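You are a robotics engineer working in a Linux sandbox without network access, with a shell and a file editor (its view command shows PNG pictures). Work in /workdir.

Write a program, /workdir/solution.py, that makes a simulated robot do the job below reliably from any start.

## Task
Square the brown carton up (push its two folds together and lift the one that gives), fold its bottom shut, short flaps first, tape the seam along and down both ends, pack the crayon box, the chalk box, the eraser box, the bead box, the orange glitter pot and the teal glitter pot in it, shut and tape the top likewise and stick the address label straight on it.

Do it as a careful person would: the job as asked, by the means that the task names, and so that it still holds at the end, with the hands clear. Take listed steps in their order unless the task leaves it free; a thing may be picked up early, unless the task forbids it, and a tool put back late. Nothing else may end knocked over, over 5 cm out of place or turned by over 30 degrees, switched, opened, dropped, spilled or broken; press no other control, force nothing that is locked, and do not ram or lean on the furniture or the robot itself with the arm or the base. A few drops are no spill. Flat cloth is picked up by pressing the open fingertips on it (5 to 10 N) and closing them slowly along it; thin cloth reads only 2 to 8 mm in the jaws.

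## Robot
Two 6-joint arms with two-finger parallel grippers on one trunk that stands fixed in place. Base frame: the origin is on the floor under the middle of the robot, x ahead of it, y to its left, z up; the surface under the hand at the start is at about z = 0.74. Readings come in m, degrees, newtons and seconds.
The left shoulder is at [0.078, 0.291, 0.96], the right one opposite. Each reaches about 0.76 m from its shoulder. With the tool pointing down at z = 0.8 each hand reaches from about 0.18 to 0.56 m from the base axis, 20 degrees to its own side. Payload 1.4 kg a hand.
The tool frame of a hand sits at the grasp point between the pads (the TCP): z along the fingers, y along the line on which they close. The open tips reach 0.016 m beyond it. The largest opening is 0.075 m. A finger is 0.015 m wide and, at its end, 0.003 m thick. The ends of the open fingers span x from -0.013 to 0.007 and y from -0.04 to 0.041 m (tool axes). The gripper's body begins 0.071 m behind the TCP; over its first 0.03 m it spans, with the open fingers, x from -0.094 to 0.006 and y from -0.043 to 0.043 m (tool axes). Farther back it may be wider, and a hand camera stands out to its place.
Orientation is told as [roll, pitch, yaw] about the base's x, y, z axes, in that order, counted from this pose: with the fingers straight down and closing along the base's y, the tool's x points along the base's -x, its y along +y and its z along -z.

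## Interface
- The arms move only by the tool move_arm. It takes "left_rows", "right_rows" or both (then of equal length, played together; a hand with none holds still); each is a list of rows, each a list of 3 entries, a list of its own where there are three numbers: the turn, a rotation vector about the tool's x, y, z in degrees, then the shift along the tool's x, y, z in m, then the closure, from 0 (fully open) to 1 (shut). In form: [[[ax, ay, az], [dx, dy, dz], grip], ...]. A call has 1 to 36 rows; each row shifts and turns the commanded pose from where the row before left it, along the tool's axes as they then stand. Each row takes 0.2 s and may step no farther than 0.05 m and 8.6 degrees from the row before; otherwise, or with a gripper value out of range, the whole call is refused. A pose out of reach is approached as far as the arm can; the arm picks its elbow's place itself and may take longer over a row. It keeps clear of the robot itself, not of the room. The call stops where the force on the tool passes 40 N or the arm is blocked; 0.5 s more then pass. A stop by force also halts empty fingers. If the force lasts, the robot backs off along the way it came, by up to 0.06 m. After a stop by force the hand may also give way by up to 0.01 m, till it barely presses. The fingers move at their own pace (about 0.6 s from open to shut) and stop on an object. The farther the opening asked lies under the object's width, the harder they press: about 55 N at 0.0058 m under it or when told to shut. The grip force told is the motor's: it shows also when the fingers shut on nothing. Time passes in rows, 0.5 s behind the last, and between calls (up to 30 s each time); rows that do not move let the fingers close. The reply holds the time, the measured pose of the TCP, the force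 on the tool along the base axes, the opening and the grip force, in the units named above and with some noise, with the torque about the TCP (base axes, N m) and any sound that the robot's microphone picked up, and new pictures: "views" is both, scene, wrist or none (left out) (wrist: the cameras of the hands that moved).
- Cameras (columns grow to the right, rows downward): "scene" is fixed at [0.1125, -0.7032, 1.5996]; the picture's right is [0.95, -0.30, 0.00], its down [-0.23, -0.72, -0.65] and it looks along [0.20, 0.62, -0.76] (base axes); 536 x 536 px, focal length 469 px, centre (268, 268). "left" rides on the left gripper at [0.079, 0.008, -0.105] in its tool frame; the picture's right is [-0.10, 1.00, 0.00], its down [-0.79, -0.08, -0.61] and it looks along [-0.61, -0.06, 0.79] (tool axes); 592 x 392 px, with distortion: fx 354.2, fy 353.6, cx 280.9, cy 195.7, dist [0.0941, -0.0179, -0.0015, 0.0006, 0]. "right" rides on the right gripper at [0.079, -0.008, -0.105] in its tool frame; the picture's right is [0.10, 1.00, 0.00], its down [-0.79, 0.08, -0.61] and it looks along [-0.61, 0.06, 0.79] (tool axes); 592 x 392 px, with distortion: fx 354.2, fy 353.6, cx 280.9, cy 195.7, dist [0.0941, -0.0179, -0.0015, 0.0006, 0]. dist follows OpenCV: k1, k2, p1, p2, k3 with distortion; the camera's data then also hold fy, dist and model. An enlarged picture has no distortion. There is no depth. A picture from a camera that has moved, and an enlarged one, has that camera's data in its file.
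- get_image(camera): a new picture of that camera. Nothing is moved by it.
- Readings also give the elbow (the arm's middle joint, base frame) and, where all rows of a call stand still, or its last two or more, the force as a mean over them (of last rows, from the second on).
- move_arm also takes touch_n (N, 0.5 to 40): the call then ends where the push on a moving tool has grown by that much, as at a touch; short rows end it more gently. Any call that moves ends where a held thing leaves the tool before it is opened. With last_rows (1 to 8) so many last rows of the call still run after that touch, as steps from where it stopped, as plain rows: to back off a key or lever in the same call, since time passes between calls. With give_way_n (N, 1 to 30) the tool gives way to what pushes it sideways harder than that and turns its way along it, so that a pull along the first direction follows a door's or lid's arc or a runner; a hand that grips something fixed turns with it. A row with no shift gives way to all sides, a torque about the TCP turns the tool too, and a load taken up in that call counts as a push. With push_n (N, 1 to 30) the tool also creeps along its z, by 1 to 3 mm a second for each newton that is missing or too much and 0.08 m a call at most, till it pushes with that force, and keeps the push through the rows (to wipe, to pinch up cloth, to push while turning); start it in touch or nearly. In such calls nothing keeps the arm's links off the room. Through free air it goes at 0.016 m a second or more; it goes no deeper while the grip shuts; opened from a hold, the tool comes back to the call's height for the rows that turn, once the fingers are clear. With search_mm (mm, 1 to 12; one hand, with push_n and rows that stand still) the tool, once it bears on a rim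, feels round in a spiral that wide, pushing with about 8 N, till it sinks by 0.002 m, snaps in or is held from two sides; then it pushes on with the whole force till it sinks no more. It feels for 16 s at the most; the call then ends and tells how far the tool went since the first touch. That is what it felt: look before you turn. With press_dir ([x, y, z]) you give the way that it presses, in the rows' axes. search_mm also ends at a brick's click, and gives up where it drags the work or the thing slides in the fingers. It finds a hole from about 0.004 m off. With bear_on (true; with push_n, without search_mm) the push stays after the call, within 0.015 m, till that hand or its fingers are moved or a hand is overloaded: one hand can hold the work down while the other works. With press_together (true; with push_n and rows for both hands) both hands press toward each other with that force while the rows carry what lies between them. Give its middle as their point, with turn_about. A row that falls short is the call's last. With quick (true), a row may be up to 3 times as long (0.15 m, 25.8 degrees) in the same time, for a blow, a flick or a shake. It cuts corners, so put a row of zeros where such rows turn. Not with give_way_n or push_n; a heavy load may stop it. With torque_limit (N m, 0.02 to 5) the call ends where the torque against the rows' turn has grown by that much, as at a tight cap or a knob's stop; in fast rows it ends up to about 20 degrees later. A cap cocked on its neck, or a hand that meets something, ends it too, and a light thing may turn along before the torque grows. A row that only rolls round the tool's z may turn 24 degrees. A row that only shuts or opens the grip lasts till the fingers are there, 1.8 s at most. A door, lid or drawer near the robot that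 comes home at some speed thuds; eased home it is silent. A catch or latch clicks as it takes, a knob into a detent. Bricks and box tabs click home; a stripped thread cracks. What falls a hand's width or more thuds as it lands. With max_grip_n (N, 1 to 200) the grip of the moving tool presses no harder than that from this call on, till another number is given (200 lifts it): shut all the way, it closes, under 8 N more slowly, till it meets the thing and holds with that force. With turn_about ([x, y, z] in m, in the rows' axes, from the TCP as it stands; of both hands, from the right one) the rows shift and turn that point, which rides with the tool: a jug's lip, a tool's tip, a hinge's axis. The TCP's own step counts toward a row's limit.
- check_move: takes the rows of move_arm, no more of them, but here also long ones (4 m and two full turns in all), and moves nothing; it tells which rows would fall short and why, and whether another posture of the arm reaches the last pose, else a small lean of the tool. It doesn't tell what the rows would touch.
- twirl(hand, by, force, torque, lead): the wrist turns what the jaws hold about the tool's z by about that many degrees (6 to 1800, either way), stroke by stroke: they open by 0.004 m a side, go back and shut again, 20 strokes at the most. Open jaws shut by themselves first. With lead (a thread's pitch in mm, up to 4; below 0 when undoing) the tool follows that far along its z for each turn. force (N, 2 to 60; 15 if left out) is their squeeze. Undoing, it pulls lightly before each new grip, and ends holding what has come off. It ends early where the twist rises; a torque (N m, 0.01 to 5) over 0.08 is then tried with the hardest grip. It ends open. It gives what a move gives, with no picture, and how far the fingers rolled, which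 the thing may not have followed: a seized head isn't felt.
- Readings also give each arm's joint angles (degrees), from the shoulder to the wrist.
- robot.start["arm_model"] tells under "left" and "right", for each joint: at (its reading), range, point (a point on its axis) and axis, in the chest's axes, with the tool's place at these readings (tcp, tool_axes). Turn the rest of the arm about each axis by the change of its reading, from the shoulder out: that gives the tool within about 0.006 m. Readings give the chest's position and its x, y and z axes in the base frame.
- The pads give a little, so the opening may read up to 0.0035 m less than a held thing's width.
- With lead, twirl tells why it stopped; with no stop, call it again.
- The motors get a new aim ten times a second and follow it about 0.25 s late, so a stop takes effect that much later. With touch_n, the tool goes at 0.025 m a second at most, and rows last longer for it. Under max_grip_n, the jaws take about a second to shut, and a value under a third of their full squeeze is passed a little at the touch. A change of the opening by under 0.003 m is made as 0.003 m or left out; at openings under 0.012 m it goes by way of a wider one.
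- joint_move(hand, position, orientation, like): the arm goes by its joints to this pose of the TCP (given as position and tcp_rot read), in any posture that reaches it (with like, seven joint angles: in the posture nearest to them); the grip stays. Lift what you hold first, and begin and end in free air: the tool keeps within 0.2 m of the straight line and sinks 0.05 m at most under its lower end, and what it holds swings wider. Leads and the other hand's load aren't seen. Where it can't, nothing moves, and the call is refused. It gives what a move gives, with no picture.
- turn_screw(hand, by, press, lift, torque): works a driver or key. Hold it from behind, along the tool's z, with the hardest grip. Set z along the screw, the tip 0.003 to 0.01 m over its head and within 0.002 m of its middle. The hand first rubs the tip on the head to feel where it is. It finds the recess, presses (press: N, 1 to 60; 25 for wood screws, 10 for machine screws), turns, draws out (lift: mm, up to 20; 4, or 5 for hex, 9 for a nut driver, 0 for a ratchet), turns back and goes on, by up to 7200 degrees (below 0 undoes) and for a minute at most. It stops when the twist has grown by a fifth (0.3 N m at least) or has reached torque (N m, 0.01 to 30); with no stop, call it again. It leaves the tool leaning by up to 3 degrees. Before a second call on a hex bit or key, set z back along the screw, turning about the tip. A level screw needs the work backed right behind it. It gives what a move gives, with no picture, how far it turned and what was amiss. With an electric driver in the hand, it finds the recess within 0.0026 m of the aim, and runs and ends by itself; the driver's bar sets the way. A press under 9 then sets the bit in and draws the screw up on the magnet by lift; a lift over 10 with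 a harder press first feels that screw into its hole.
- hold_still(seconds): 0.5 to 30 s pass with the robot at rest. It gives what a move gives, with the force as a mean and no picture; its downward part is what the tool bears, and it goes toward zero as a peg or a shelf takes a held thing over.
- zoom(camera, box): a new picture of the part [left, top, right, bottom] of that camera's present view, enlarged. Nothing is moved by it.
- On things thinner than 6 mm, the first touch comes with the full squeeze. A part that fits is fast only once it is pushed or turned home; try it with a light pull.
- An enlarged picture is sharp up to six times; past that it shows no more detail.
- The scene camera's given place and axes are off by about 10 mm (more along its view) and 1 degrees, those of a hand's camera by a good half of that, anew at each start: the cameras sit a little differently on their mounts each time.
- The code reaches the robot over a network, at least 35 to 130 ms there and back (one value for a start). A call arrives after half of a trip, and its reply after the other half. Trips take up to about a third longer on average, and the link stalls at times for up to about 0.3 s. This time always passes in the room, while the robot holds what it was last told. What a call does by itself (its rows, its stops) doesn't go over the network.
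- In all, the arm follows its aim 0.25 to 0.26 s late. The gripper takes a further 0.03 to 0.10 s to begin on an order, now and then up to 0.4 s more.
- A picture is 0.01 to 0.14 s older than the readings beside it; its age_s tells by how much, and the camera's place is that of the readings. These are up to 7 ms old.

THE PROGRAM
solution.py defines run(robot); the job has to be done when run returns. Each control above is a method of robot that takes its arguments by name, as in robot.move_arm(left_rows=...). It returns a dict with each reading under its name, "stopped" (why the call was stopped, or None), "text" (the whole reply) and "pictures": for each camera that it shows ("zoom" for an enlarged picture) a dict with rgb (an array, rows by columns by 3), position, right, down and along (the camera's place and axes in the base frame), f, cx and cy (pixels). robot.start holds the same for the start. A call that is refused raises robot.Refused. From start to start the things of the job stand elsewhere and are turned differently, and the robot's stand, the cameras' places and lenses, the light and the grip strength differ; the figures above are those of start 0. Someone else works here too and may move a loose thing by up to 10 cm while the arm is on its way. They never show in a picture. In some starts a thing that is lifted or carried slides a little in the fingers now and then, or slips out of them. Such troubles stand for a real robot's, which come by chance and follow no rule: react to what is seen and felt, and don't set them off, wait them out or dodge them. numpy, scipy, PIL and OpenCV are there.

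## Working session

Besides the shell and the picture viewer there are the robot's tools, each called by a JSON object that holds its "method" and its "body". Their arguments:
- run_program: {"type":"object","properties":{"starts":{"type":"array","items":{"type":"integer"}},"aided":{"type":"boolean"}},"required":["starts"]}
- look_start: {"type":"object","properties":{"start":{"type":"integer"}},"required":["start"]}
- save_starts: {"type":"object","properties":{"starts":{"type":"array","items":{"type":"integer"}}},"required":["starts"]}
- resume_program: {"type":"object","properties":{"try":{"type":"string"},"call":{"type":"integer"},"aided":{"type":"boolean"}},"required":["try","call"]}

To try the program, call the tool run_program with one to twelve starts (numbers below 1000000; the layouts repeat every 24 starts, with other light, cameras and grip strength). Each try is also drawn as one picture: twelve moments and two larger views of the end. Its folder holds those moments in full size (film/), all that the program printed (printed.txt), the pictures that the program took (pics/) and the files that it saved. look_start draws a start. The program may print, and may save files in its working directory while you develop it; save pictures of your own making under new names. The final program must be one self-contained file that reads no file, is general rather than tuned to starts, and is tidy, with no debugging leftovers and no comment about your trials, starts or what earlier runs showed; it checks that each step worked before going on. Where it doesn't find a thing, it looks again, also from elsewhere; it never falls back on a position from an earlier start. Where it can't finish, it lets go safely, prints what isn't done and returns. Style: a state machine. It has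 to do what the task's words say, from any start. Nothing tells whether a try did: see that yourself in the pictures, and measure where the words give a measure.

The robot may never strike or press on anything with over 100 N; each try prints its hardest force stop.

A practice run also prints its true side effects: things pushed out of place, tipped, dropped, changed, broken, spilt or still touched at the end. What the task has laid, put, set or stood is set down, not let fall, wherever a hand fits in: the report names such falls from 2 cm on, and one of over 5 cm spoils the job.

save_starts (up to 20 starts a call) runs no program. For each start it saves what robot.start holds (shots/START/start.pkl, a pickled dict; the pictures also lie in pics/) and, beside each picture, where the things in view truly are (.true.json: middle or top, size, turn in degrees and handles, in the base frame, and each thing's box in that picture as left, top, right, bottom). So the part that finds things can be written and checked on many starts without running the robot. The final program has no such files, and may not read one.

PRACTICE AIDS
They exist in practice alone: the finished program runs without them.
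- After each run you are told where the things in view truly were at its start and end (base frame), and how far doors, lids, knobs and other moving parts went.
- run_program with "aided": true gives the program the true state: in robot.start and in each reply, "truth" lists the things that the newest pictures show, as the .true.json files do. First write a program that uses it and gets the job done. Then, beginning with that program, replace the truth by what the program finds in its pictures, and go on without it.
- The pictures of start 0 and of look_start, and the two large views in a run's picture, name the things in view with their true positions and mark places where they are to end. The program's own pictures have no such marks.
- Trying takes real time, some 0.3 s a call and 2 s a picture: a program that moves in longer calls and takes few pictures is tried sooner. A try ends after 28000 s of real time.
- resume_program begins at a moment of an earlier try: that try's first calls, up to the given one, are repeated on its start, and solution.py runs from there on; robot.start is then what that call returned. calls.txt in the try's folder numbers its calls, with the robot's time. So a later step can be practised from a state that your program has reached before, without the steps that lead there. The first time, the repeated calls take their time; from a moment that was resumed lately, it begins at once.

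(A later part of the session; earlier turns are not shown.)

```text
truly, at the start (base frame, m): brown carton middle [0.411, 0.023, 0.742], turned -109.0 degrees; crayon box middle [0.459, 0.219, 0.75], turned 38.0 degrees; brown carton inside top [0.374, 0.036, 0.818], turned -109.0 degrees; chalk box middle [0.29, 0.252, 0.752], turned 98.0 degrees; eraser box middle [0.62, -0.012, 0.754], turned -28.0 degrees; bead box middle [0.423, 0.423, 0.755], turned -64.0 degrees; orange glitter pot middle [0.586, 0.153, 0.761], turned 126.0 degrees; teal glitter pot middle [0.464, 0.338, 0.761], turned -162.0 degrees; address label middle [0.481, -0.508, 0.815], turned -113.0 degrees; brown carton back bottom flap middle [0.284, -0.092, 0.751], turned to 0.0 degrees (shut 90.0, open 0.0); brown carton back wall middle [0.363, -0.119, 0.751], turned to 178.0 degrees (shut 90.0, open 0.0); brown carton front bottom flap middle [0.332, 0.05, 0.742], turned to 0.0 degrees (shut 90.0, open 0.0); brown carton left bottom flap middle [0.345, 0.077, 0.748], turned to 0.0 degrees (shut 90.0, open 0.0); brown carton left wall middle [0.421, 0.052, 0.748], turned to 2.0 degrees (shut 90.0, open 0.0); brown carton back top flap middle [0.443, -0.145, 0.751], turned to 0.0 degrees (shut 90.0, open 0.0); brown carton front top flap middle [0.491, -0.003, 0.742], turned to 0.0 degrees (shut 90.0, open 0.0)
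truly, at the end (base frame, m): brown carton middle [0.436, -0.129, 0.787], turned 143.0 degrees; address label middle [0.467, -0.088, 0.835], turned 54.0 degrees; red tape gun middle [0.279, -0.518, 0.769], turned 40.0 degrees; label feeder middle [0.505, -0.518, 0.777], turned -113.0 degrees
truly, parts that move: brown carton back bottom flap turns from 90 (shut) to 0 (open) degrees: 0 at the start, -7.7 to 90.3 on the way, 90 at the end; brown carton back wall turns from 90 (shut) to 0 (open) degrees: 178 at the start, 51.2 to 178 on the way, 91.8 at the end; brown carton front bottom flap turns from 90 (shut) to 0 (open) degrees: 0 at the start, -0.6 to 90.3 on the way, 90 at the end; brown carton left bottom flap turns from 90 (shut) to 0 (open) degrees: 0 at the start, -0.1 to 99.8 on the way, 89.7 at the end; brown carton left wall turns from 90 (shut) to 0 (open) degrees: 2 at the start, 2 to 128.8 on the way, 88.2 at the end; brown carton back top flap turns from 90 (shut) to 0 (open) degrees: 0 at the start, -0.2 to 90.3 on the way, 90.2 at the end; brown carton front top flap turns from 90 (shut) to 0 (open) degrees: 0 at the start, -0.1 to 90.3 on the way, 90.2 at the end; brown carton left top flap turns from 90 (shut) to 0 (open) degrees: 0 at the start, -4.5 to 105 on the way, 89.9 at the end
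pack: stopped in row 8 (left hand): the held thing left the tool; the commanded pose is now the measured o
return_gun: the carton is not as expected
return_gun: the carton is not as expected
return_gun: the carton is not as expected
return_gun: the carton is not as expected
state return_gun todo 1

start 95: the program ran to its end; ended at 1004 s after 572 calls; force stops 1, the hardest at 58 N; side effects: none; picture: runs/140_start95/film.png
truly, at the start (base frame, m): brown carton middle [0.396, 0.118, 0.742], turned -117.0 degrees; crayon box middle [0.343, 0.309, 0.75], turned -21.0 degrees; brown carton inside top [0.361, 0.137, 0.818], turned -117.0 degrees; chalk box middle [0.306, 0.458, 0.752], turned -102.0 degrees; eraser box middle [0.476, 0.301, 0.754], turned -12.0 degrees; bead box middle [0.549, 0.515, 0.755], turned -74.0 degrees; orange glitter pot middle [0.482, 0.408, 0.761], turned 38.0 degrees; teal glitter pot middle [0.68, 0.425, 0.761], turned -162.0 degrees; address label middle [0.438, -0.362, 0.815], turned -81.0 degrees; brown carton back bottom flap middle [0.253, 0.024, 0.751], turned to 0.0 degrees (shut 90.0, open 0.0); brown carton back wall middle [0.327, -0.015, 0.751], turned to 178.0 degrees (shut 90.0, open 0.0); brown carton front bottom flap middle [0.322, 0.157, 0.742], turned to 0.0 degrees (shut 90.0, open 0.0); brown carton back top flap middle [0.402, -0.053, 0.751], turned to 0.0 degrees (shut 90.0, open 0.0); brown carton left bottom flap middle [0.339, 0.182, 0.748], turned to 0.0 degrees (shut 90.0, open 0.0); brown carton left wall middle [0.41, 0.145, 0.748], turned to 2.0 degrees (shut 90.0, open 0.0); brown carton front top flap middle [0.471, 0.08, 0.742], turned to 0.0 degrees (shut 90.0, open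 0.0)
truly, at the end (base frame, m): brown carton middle [0.424, -0.099, 0.861], turned -37.0 degrees; crayon box middle [0.41, 0.477, 0.75], turned 62.0 degrees; brown carton inside top [0.471, -0.037, 0.901], turned -37.0 degrees; chalk box middle [0.306, 0.458, 0.752], turned -102.0 degrees; eraser box middle [0.571, 0.377, 0.754], turned 8.0 degrees; bead box middle [0.549, 0.515, 0.755], turned -74.0 degrees; orange glitter pot middle [0.482, 0.408, 0.761], turned 38.0 degrees; teal glitter pot middle [0.68, 0.425, 0.761], turned -162.0 degrees; address label middle [0.438, -0.362, 0.815], turned -81.0 degrees; red tape gun middle [0.255, -0.502, 0.781], turned 40.0 degrees
truly, parts that move: brown carton back bottom flap turns from 90 (shut) to 0 (open) degrees: 0 at the start, -5.7 to 90.3 on the way, 90 at the end; brown carton back wall turns from 90 (shut) to 0 (open) degrees: 178 at the start, 51.3 to 178 on the way, 91.3 at the end; brown carton front bottom flap turns from 90 (shut) to 0 (open) degrees: 0 at the start, -0.6 to 90.3 on the way, 90 at the end; brown carton back top flap turns from 90 (shut) to 0 (open) degrees: 0 at the start, -0.3 to 1.7 on the way, 1.7 at the end; brown carton left bottom flap turns from 90 (shut) to 0 (open) degrees: 0 at the start, 0 to 107.9 on the way, 89.7 at the end; brown carton left wall turns from 90 (shut) to 0 (open) degrees: 2 at the start, 2 to 128.7 on the way, 88.7 at the end; brown carton front top flap turns from 90 (shut) to 0 (open) degrees: 0 at the start, 0 to 0.6 on the way, 0.1 at the end; brown carton left top flap turns from 90 (shut) to 0 (open) degrees: 0 at the start, -1 to 2 on the way, 0.6 at the end
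make_room: the crayon box is not held
tape: the roller has not got over the edge
tape: the roller has not got over the edge
letting go: the tape gun does not lie where it was put
tape: stopped in row 2 (right hand): the force on the tool passed its limit at 58 N (the readings are from
state review todo 10
```

```bash
cd /workdir
cat dev/r.sh; for s in 76 92; do echo "--- $s"; tail -32 runs/140_start$s/log.txt | grep -v "clamp\|attitudes" | cut -c1-200 | tail -22; done
```

```text
#!/bin/bash
# dev/r.sh RUNDIR [from-call [to-call]] : short log
cd /workdir/runs/$1; python3 /workdir/dev/short.py log.txt | grep -v "heard: rip" | cut -c1-${W:-175} | awk -v a=${2:-0} -v b=${3:-99999} '{ if (match($0, /#[0-9]+/)) c=substr($0,RSTART+1,RLENGTH-1)+0; if (c>=a && c<=b) print }'
--- 76
  slide 2 of 2 (50,80,-15,50,-80,-15) (129,128)
   #829 carton (473,-61,788) -30 th90 (1,23,1,2) o0.75 c1.64 s0.99 |  Kb:90 Fb:90 Lb:90 Kw:92 Lw:88 in (474,-63,748) 150.0
== centre #829 t1537 wall 1690
  slide 2 of 2 (50,80,-15,50,-80,-15) (129,128)
   #839 carton (474,-61,788) -30 th90 (1,23,0,2) o0.75 c1.63 s0.99 |  Kb:90 Fb:90 Lb:90 Kw:92 Lw:88 in (475,-63,748) 150.0
== centre #839 t1556 wall 1712
  slide 2 of 2 (50,80,-15,50,-80,-15) (129,128)
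   #850 carton (475,-62,788) -30 th90 (0,24,0,1) o0.75 c1.63 s0.99 |  Kb:90 Fb:90 Lb:90 Kw:92 Lw:88 in (475,-63,748) 149.0
   #854 carton (475,-61,788) -30 th90 (3,23,0,3) o0.81 c1.67 s1.84 |  Kb:90 Lb:90 Rb:90 Lt:22 Kw:92 Lw:88 in (475,-63,748) 149.0
== centre #854 t1588 wall 1751
  slide 2 of 2 (50,80,-15,50,-80,-15) (125,120)
   #866 carton (476,-60,788) -30 th90 (0,24,-1,3) o0.75 c1.64 s0.99 |  Kb:90 Fb:90 Lb:90 Kw:92 Lw:88 in (476,-62,748) 149.0
== centre #866 t1613 wall 1780
end #866 t1613 wall 1780 ['fold the top shut and tape it', 'stick the label on', 'put the tape gun back']
--- 92
   #738 carton (473,-65,788) -28 th90 (-2,2,3,0) o0.79 c1.68 s1.00 |  Kb:90 Fb:90 Lb:90 Kw:91 Lw:89 in (475,-63,748) 152.0
== centre #738 t1437 wall 1616
  slide 3 of 3 (50,80,-15,50,-80,-15) (129,129,128)
   #753 carton (473,-63,788) -28 th90 (-1,1,2,2) o0.78 c1.67 s1.00 |  Kb:90 Fb:90 Lb:90 Kw:91 Lw:89 in (475,-62,748) 152.0
== centre #753 t1461 wall 1646
  slide 3 of 3 (50,80,-15,50,-80,-15) (129,129,128)
   #767 carton (476,-70,788) -25 th90 (-1,2,2,1) o0.79 c1.67 s1.00 |  Kb:90 Fb:90 Lb:90 Kw:91 Lw:89 in (477,-68,748) 156.0
== centre #767 t1484 wall 1672
  slide 3 of 3 (50,80,-15,50,-80,-15) (130,129,128)
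   #778 carton (476,-64,788) -28 th90 (-2,2,3,1) o0.79 c1.68 s1.00 |  Kb:90 Fb:90 Lb:90 Kw:91 Lw:89 in (477,-62,748) 153.0
== centre #778 t1505 wall 1699
end #778 t1505 wall 1699 ['pack the orange glitter pot', 'pack the teal glitter pot', 'fold the top shut and tape it', 'stick the label on', 'put the tape gun back']
```

```bash
cd /workdir && wc -l src/*.py && ls dev
```

```text
   160 src/a_head.py
   240 src/b_arm.py
   158 src/c_cam.py
   435 src/d_body.py
   172 src/e_flat.py
    71 src/f_carton.py
   215 src/g1_square.py
   241 src/g2_flaps.py
   168 src/g3_tape.py
    32 src/g4_turn.py
   190 src/g5_pack.py
   144 src/g6_label.py
   443 src/g7_see.py
   452 src/h_job.py
  3121 total
b.sh
build.sh
cam.py
ck.py
clamplib.py
col.py
data.py
devlib.py
devlib_old.py
dry.py
e1.py
e10.py
e11.py
e12.py
e13.py
e14.py
e15.py
e16.py
e17.py
e18.py
e19.py
e2.py
e20.py
e21.py
e22.py
e23.py
e24.py
e25.py
e26.py
e26b.py
e27.py
e27b.py
e28.py
e28b.py
e29.py
e29b.py
e3.py
e30.py
e30b.py
e31.py
e32.py
e32b.py
e33.py
e34.py
e35.py
e36.py
e37.py
e4.py
e5.py
e6.py
e7.py
e8.py
e9.py
ed.py
ev.py
fitcal.py
fitk.py
fitkin.py
fk2.py
fl.py
flaps.py
fold.py
fold_old.py
gr.py
gunlib.py
gunortho.py
kin.py
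l.sh
last.sh
lay2.py
layouts.py
m.sh
mklay.py
mont.py
off.py
ortho.py
ortho2.py
r.sh
reach1.py
reach10.py
reach11.py
reach12.py
reach2.py
reach3.py
reach4.py
reach5.py
reach6.py
reach7.py
reach8.py
reach9.py
s.sh
short.py
sq.py
sq2.py
sqlib.py
sqz.py
strip.py
t.py
t1.py
t10.py
t2.py
t20.py
t21.py
t22.py
t23.py
t24.py
t25.py
t3.py
t30.py
t31.py
t4.py
t40.py
t41.py
t42.py
t43.py
t5.py
t50.py
t51.py
t52.py
t6.py
t60.py
t61.py
t62.py
t7.py
t8.py
t9.py
tcal.py
tcal2.py
tp.py
trk.py
x38.py
x39.py
x40.py
x41.py
x42.py
x43.py
x44.py
x45.py
x46.py
x47.py
x48.py
x49.py
x50.py
x51.py
x52.py
x53.py
x54.py
x60.py
y1.py
y2.py
y3.py
y4.py
y5.py
y6.py
y7.py
y8.py
```

```bash
cd /workdir && cat src/h_job.py
```

```text
# ---------------------------------------------------------------- laying out the work

def work_spot(card, on_table):
    """The carton as it is to stand: in easy reach, well on the table and clear of the card."""
    def cost(carton):
        return abs(carton.pose.p[0] - .47) + 10 * (max(.11 - on_table(carton.pose.p), 0) + max(.04 - gap(carton.hull, [card]), 0))

    return min((standing(x, -.05 - .5 * max(x - .47, 0), -37) for x in np.arange(.43, .531, .005)), key=cost)


def work_zones(carton, beside=.14):
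    """What must be free round the carton, for the hands and for the gun."""
    ground = level(*carton.pose.p[:2], TABLE, carton.pose.yaw)
    return [block(ground, (-.2, -.14, 0), (.15, beside, .06)), block(ground, (-.2, -.04, 0), (.22, .04, .06))]


def squaring_room(body, flat, work):
    squaring = Squaring(body, flat)
    return min(squaring.room, StandingUp(body, "left", LEFT, squaring.lying(60), work._replace(corner=60)).room)


def squaring_spot(body, flat, work):
    """The place nearest to the flat carton where it can be squared and stood up."""
    places = [level(x, y, TABLE, yaw) for x in (.43, .45, .47, .49) for y in (0, .04, .08, .12) for yaw in (-100, -90, -80)]
    places = [place for place in places if gap(moved(FLAT, place), [body.things["card"]]) > .015]
    places.sort(key=lambda place: norm(place.p - flat.p) + .002 * abs(wrap(place.yaw - flat.yaw)))
    rooms = []
    for place in [flat] + places:
        rooms.append(squaring_room(body, place, work))
        if rooms[-1] > (8 if place is flat else 11):
            break
    log("  squaring rooms", ints(rooms))
    return ([flat] + places)[int(np.argmax(rooms))]


# ---------------------------------------------------------------- the job

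ANY_CARD = block(BASE, (.6, -.45, .7), (1.2, .4, 1.04))
SQUARE, LABEL_ON, GUN_BACK = "square the carton up", "stick the label on", "put the tape gun back"
SHUT_END = {end: f"fold the {end} shut and tape it" for end in ("bottom", "top")}
PACK = {name: f"pack the {name}" for name in GOODS}


class Job:
    """The state machine. Each state does one step, checks it and names the next state.

    After trouble the hands let go and draw back, and the state begins again with a new look."""

    TRIES = {"make_room": 16, "place_flat": 14, "square": 8, "stand_up": 10, "true_up": 6, "crease": 8, "centre": 12, "turn": 10, "pack": 12}
    AFTER_TROUBLE = {"square": "stand_up", "true_up": "stand_up", "fold": "review", "tape": "review", "check_tape": "review",
                     "lean": "review", "pack": "centre"}

    def __init__(self, robot):
        self.body = Body(robot)
        self.eyes = Eyes(self.body)
        self.state, self.visits = "find_carton", Counter()
        self.todo = [SQUARE, SHUT_END["bottom"], *PACK.values(), SHUT_END["top"], LABEL_ON]
        self.flat = self.flat_goal = self.outcomes = self.carton = self.work = None
        self.gun_home = self.gun_rest = self.gun_grip = self.in_hand = None

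    def step(self):
        self.visits[self.state] += 1
        if self.visits[self.state] > self.TRIES.get(self.state, 5):
            print(f"{self.state}: giving up")
            self.state = "return_gun" if GUN_BACK in self.todo and self.state != "return_gun" else None
            return
        try:
            self.state = getattr(self, self.state)()
        except Exception as trouble:
            print(f"{self.state}: {trouble}"); log("TROUBLE", self.state, trouble, where(trouble))
            self.state = self.AFTER_TROUBLE.get(self.state, self.state)
            self.recover()

    def recover(self):
        for _ in range(3):
            try:
                return self.let_go()
            except Exception as trouble:
                print(f"letting go: {trouble}"); log("TROUBLE", "let_go", trouble, where(trouble))

    def let_go(self):
        """Put down what is held, stop pressing, and draw the hands back."""
        body = self.body
        if "gun" not in body.things and self.gun_rest is not None and holds_gun(body):
            self.lay_gun(self.gun_rest)
        if body.left.held is not None and body.left.width > .02:
            self.put_aside()
        for hand, arm in body.arms.items():
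            arm.carry()
            body.move(**{hand: [FREE] + [closure(arm.width + .02)] * 3 * arm.pinching}, max_grip_n=200)
        for hand in HANDS:
            body.leave(hand)
        body.park(*HANDS)

    def done(self, step):
        if step in self.todo:
            self.todo.remove(step)
            self.visits.clear()

    @property
    def end(self):
        """The end of the carton that is being shut."""
        return "bottom" if SHUT_END["bottom"] in self.todo else "top"

    def see_carton(self, *guesses, **doubt):
        guesses = guesses or [self.carton]
        carton = self.eyes.carton(guesses, **doubt) or self.eyes.carton(guesses, **{**doubt, "spread": .05, "turn": 20})
        if carton is None:
            raise Trouble("the carton is not as expected")
        self.carton = carton
        return carton

    # -------------------------------------------------------------- getting ready

    def find_carton(self):
        body = self.body
        body.move(left=0.0, right=0.0)
        body.things["card"] = ANY_CARD
        self.flat = self.eyes.flat()
        self.eyes.seek("card")
        return "calibrate"

    def calibrate(self):
        body, sightings = self.body, {}
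        for hand, arm in body.arms.items():
            sightings[hand] = []
            for pose in calibration_poses(body, hand, self.flat, 11):
                body.travel(hand, pose)
                body.wait(.5)
                camera = body.picture(hand)
                edges = aligned_on_flat(camera, self.flat)
                if edges is not None:
                    sightings[hand].append(Sighting(arm.q - WIND_UP * arm.strain, camera, edges))
            body.park(hand)
        before, self.flat = self.flat, self.eyes.flat(self.flat)
        camera = body.look(self.flat.p, .28)
        edges = aligned_on_flat(camera, self.flat)
        if not near(before, self.flat, .005, 1.5) or edges is None or min(map(len, sightings.values())) < 6:
            return "calibrate"
        self.flat, misfits = calibrate(body, self.flat, sightings, [Sighting(None, camera, edges)]); log("calibrated", {h: len(s) for h, s in sightings.items()}, np.round(misfits, 1), self.flat.p, self.flat.yaw)
        return "survey"

    def survey(self):
        body, eyes = self.body, self.eyes
        eyes.table = None
        missing = eyes.seek("card", "gun", "feeder", *GOODS)
        if missing:
            raise Trouble("not to be seen: " + ", ".join(missing))
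        self.work = work_spot(body.things["card"], eyes.on_table)
        self.flat = eyes.flat(self.flat)
        self.flat_goal = squaring_spot(body, self.flat, self.work); log("  work", self.work.pose.p, "flat", self.flat.p, round(self.flat.yaw), "->", self.flat_goal.p, round(self.flat_goal.yaw))
        return "shift_gun"

    def zones(self, beside=.14):
        """What must be kept free for the steps to come."""
        zones = work_zones(self.work, beside)
        if SQUARE in self.todo:
            zones += [moved(FLAT, frame) for frame in sliding_way(self.flat, self.flat_goal, FLAT, self.body.things["card"])]
            zones.append(block(self.flat_goal, (-.265, -.09, 0), (.225, .11, .06)))
        return zones

    def fetch_gun(self, grip=None):
        """Take the gun up in this grip, or in the plain one that reaches it."""
        body, eyes = self.body, self.eyes
        for _ in range(4):
            gun = eyes.places["gun"] if "gun" in body.things else eyes.find("gun")
            chosen = grip or plain_grip(body, gun)
            over_gun(body, gun, chosen)
            if eyes.confirm("gun", "right") and take_gun(body, eyes.places["gun"], chosen):
                return chosen
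            body.right.carry()
        raise Trouble("the tape gun could not be taken")

    def lay_gun(self, place):
        lay_gun(self.body, place)
        self.eyes.note("gun", place)
        if not self.eyes.confirm("gun", "right"):
            raise Trouble("the tape gun does not lie where it was put")

    def shift_gun(self):
        """Lay the gun out of the way, and turned so that it can be taken for taping."""
        body, eyes = self.body, self.eyes
        self.gun_grip = self.fetch_gun()
        self.gun_rest = eyes.places["gun"]
        if self.gun_home is None:
            self.gun_home = eyes.places["gun"]
            self.todo.append(GUN_BACK)
        self.gun_rest = gun_rest(body, self.gun_grip, self.zones() + body.surroundings, eyes.on_table)
        self.lay_gun(self.gun_rest)
        body.park("right")
        return "make_room"

    def take(self, name, to_pack):
        """Look at one of the goods closely and take it up; tell whether the jaws hold it."""
        body, eyes = self.body, self.eyes
        body.travel("left", body.lookout("left", eyes.places[name].p, .2), 0)
        if not eyes.confirm(name, "left"):
            return False
        place = eyes.places[name]
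        grip, room = best_grip(body, name, place, to_pack)
        if room < 4:
            if not to_pack:
                eyes.note(name, draw_in(body, name, place))
            return False
        over_good(body, name, place, grip)
        if eyes.gone(name, "left"):
            return False
        self.in_hand = name
        if not pick(body, name, place, grip):
            raise Trouble(f"the {name} is not held")
        return True

    def put_aside(self):
        body, good = self.body, GOODS[self.in_hand]
        spots = grid((.27, .18), (.6, .56), .02, TABLE).reshape(-1, 3)
        gaps = np.min([distance_to(zone, spots) for zone in self.zones(.17)] + [self.eyes.on_table(spots)], 0)
        place = set_aside(body, self.in_hand, spots[gaps > good.size[0] / 2 + .025, :2])
        self.eyes.note(self.in_hand, place)

    def make_room(self):
        """Move the goods that lie in the way of the work."""
        for name in GOODS:
            if name not in self.body.things:
                self.eyes.find(name)
            if gap(self.body.things[name], self.zones(.17)) < .008:
                if self.take(name, False):
                    self.put_aside()
                return "make_room"
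        self.body.park("left")
        return "place_flat"

    # -------------------------------------------------------------- opening the carton

    def place_flat(self):
        body = self.body
        self.flat = self.eyes.flat(self.flat)
        if near(self.flat, self.flat_goal, .01, 4) or squaring_room(body, self.flat, self.work) > 8:
            return "square"
        way = sliding_way(self.flat, self.flat_goal, FLAT, body.things["card"])
        self.flat = slide(body, way, FLAT, FLAT_PRESSES)
        body.things["carton"] = moved(FLAT, self.flat)
        body.park(*HANDS)
        return "place_flat"

    def square(self):
        body = self.body
        squaring = Squaring(body, self.flat)
        width, force = ((.012, 18), (.015, 21), (.009, 21))[(self.visits["square"] - 1) % 3]
        self.outcomes = [squaring.lying(60), squaring.lying(35, -.16), squaring.lying(4, -.18)]
        squaring.reach(width)
        if not near(self.eyes.flat(self.flat), self.flat, .006, 2) or not squaring.pop(force):
            return "place_flat"
        body.things["carton"] = self.outcomes[0]
        squaring.open(); dbg("opened")
        return "stand_up"

    def stand_up(self):
        body = self.body
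        body.park("right")
        tube = self.see_carton(*self.outcomes, spread=.025, shear=14)
        if not 15 < tube.corner < 165:
            return "place_flat"
        if tube.pose.R[2, 2] < .5:
            self.carton = self.work._replace(corner=tube.corner)
            self.outcomes = [self.carton, tube, *toppled(self.carton)]
            max((StandingUp(body, hand, LEFT, tube, self.carton) for hand in HANDS), key=lambda plan: min(plan.room, 3)).stand()
        return "true_up"

    def true_up(self):
        """Bring the tube to its spot and square it, with the far flap leaned in as a brace."""
        carton = self.see_carton(spread=.02, turn=10, shear=12)
        lean_far_flap(self.body, carton, truing_shapes(carton, self.work)); dbg("trued")
        self.carton = self.work.folded([FAR], 25)
        self.body.park("left")
        return "crease"

    def crease(self):
        body, carton = self.body, self.see_carton(shear=10, bend=(6, 15, 6, 6))
        if carton.upper[FAR] < 10 or abs(carton.corner - 90) > 16 or not near(carton.pose, self.work.pose, .03, 10):
            return "true_up"
        if carton.upper[FAR] > 42 and abs(carton.corner - 90) < 9:
            self.done(SQUARE)
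            return "centre"
        crease_far_flap(body, carton); dbg("creased")
        self.carton = body.things["carton"] = carton.folded([FAR], 60)._replace(corner=90.0)
        body.park("right")
        return "crease"

    # -------------------------------------------------------------- shutting and taping an end

    def fold(self):
        folding = Folding(self.body, self.eyes, self.carton._replace(corner=90.0))
        if self.carton.upper[LEFT] < 30:
            folding.short_flaps()
        folding.left_flap()
        self.carton = folding.right_flap()
        return "tape"

    def see_flaps(self):
        """See from all sides how the upper flaps stand; tell whether they are shut."""
        self.carton = self.carton._replace(upper=(70.0, 70.0, 25.0, 45.0))
        carton = self.see_carton(views=3, spread=.025, turn=10, shear=4, bend=(25,) * 4)
        if min(carton.upper[RIGHT:]) > 78:
            self.carton = carton._replace(upper=SHUT)
        return self.carton.upper == SHUT

    def review(self):
        return "check_tape" if self.see_flaps() else "centre"

    def tape(self):
        body = self.body
        if not body.left.force.any():
            self.carton = hold_shut(body, self.eyes, self.carton)
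        self.fetch_gun(REVERSED)
        carton = self.see_carton(spread=.008, turn=3, bend=(0, 0, 15, 15))
        if min(carton.upper) < 78:
            raise Trouble("the flaps are not shut")
        carton = self.carton = carton._replace(upper=SHUT)
        taping = Taping(body, carton)
        taping.begin(); dbg("begun")
        taping.hold_down(carton); dbg("held")
        taping.finish(); dbg("cut")
        self.lay_gun(self.gun_rest)
        body.move(left=[FREE, body.left.aimed.shifted(.04 * Z)])
        body.park(*HANDS)
        return "check_tape"

    def check_tape(self):
        if self.eyes.tape_missing(self.see_carton(bend=(0,) * 4)):
            self.see_flaps()
            return "centre"
        end = self.end
        self.done(SHUT_END[end])
        return "turn" if end == "bottom" else "label"

    def turn(self):
        """Tip the carton from its open flaps onto its end, and from there stand it on its bottom."""
        body = self.body
        carton = self.carton = self.eyes.posture(self.carton)
        if carton.pose.R[2, 2] < .5:
            self.carton = standing(*self.work.pose.p[:2], self.work.pose.yaw, lower=SHUT)
            StandingUp(body, "right", FAR, carton, self.carton).stand()
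        elif carton.lower == SHUT:
            if not near(carton.pose, self.work.pose, .01, 3.5):
                self.slide_carton(self.work.pose)
            return "centre"
        elif near(carton.pose, self.work.pose, .03, 12):
            self.carton = postures(carton)[1]
            tip_over(body, carton)
        else:
            self.slide_carton(self.work.pose)
        body.park(*HANDS)
        return "turn"

    def slide_carton(self, goal):
        body, carton = self.body, self.carton
        shape = moved(carton.hull, carton.pose.inverse())
        way = sliding_way(carton.pose, level(*goal.p[:2], carton.pose.p[2], goal.yaw), shape, body.things["card"])
        self.carton = body.things["carton"] = carton._replace(pose=slide(body, way, shape, CARTON_CLAMPS))
        self.see_carton(bend=(6 * (carton.upper != SHUT),) * 4)

    def centre(self):
        if not near(self.carton.pose, self.work.pose, .018, 5.5):
            self.slide_carton(self.work.pose)
            return "centre"
        if self.end == "top" and set(PACK.values()) & set(self.todo):
            return "pack"
        if self.carton.upper == SHUT:
            return "tape"
        return "lean" if self.carton.upper[FAR] < 10 else "fold"

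    def pack(self):
        body, eyes = self.body, self.eyes
        body.park("right")
        name = next(name for name, step in PACK.items() if step in self.todo)
        if name not in body.things and eyes.seek(name):
            body.travel("left", body.lookout("left", self.carton.pose.p, .3), 0)
            if not eyes.in_carton(name, self.carton):
                raise Trouble(f"the {name} is not to be seen")
            self.done(PACK[name])
            return "centre"
        to_pack = best_grip(body, name, eyes.places[name], True)[1] > 6
        if not self.take(name, to_pack):
            return "pack"
        if not to_pack:
            self.put_aside()
            return "pack"
        put_in(body, self.carton, name)
        if eyes.in_carton(name, self.carton) or eyes.seek(name):
            self.done(PACK[name])
        self.see_carton(spread=.006, turn=3); inside_view(self)
        return "centre"

    def lean(self):
        self.body.park("left")
        lean_far_flap(self.body, self.carton)
        self.carton = self.carton.folded([FAR], 25)
        self.body.park("right")
        self.see_carton(bend=(6, 15, 6, 6))
        return "centre"

    # -------------------------------------------------------------- the label, and clearing up

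    def label(self):
        body, eyes = self.body, self.eyes
        body.travel("right", body.lookout("right", eyes.places["feeder"].shifted(.075 * Z).p, .25))
        if not eyes.confirm("feeder", "right"):
            return "label"
        labelling = Labelling(body, eyes.places["feeder"].shifted(.075 * Z), self.carton)
        labelling.take(); label_view(self, labelling, "taken")
        labelling.bring(); label_view(self, labelling, "laid")
        for _ in range(3):
            laid = eyes.label(labelling.place, LAYING[2])
            if laid is None:
                raise Trouble("the label is not in the hand")
            if near(laid, labelling.place, .02, 8):
                break
            labelling.correct(laid)
        labelling.stick()
        labelling.smooth()
        body.park(*HANDS); label_view(self, labelling, "smoothed")
        stuck = eyes.label(labelling.place)
        if stuck and near(stuck, labelling.place, .03, 10):
            self.done(LABEL_ON)
        return "return_gun"

    def return_gun(self):
        body, carton = self.body, self.see_carton(bend=(0,) * 4)

        def in_the_way(shift):
            hull = Block(carton.hull.pose.shifted(shift), carton.hull.half)
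            room = min(1000 * gun_room(self.gun_home, [hull]), grip_rooms(body, [self.gun_home], [self.gun_grip], [hull])[0] + 4)
            return room < (22 if shift.any() else 10) - 15 * (grip_rooms(body, [self.gun_home], [self.gun_grip])[0] < 18)

        shift = next(y * Y for y in np.arange(0, .3, .01) if y > .28 or not in_the_way(y * Y))
        if shift.any():
            self.slide_carton(carton.pose.shifted(shift))
            return "return_gun"
        self.fetch_gun(self.gun_grip)
        self.lay_gun(self.gun_home)
        body.park(*HANDS)
        self.done(GUN_BACK)
        return None


def run(robot):
    job = Job(robot)
    while job.state:
        job.step()
    print("Not done: " + "; ".join(job.todo) if job.todo else "The carton is packed, taped and labelled.")
```

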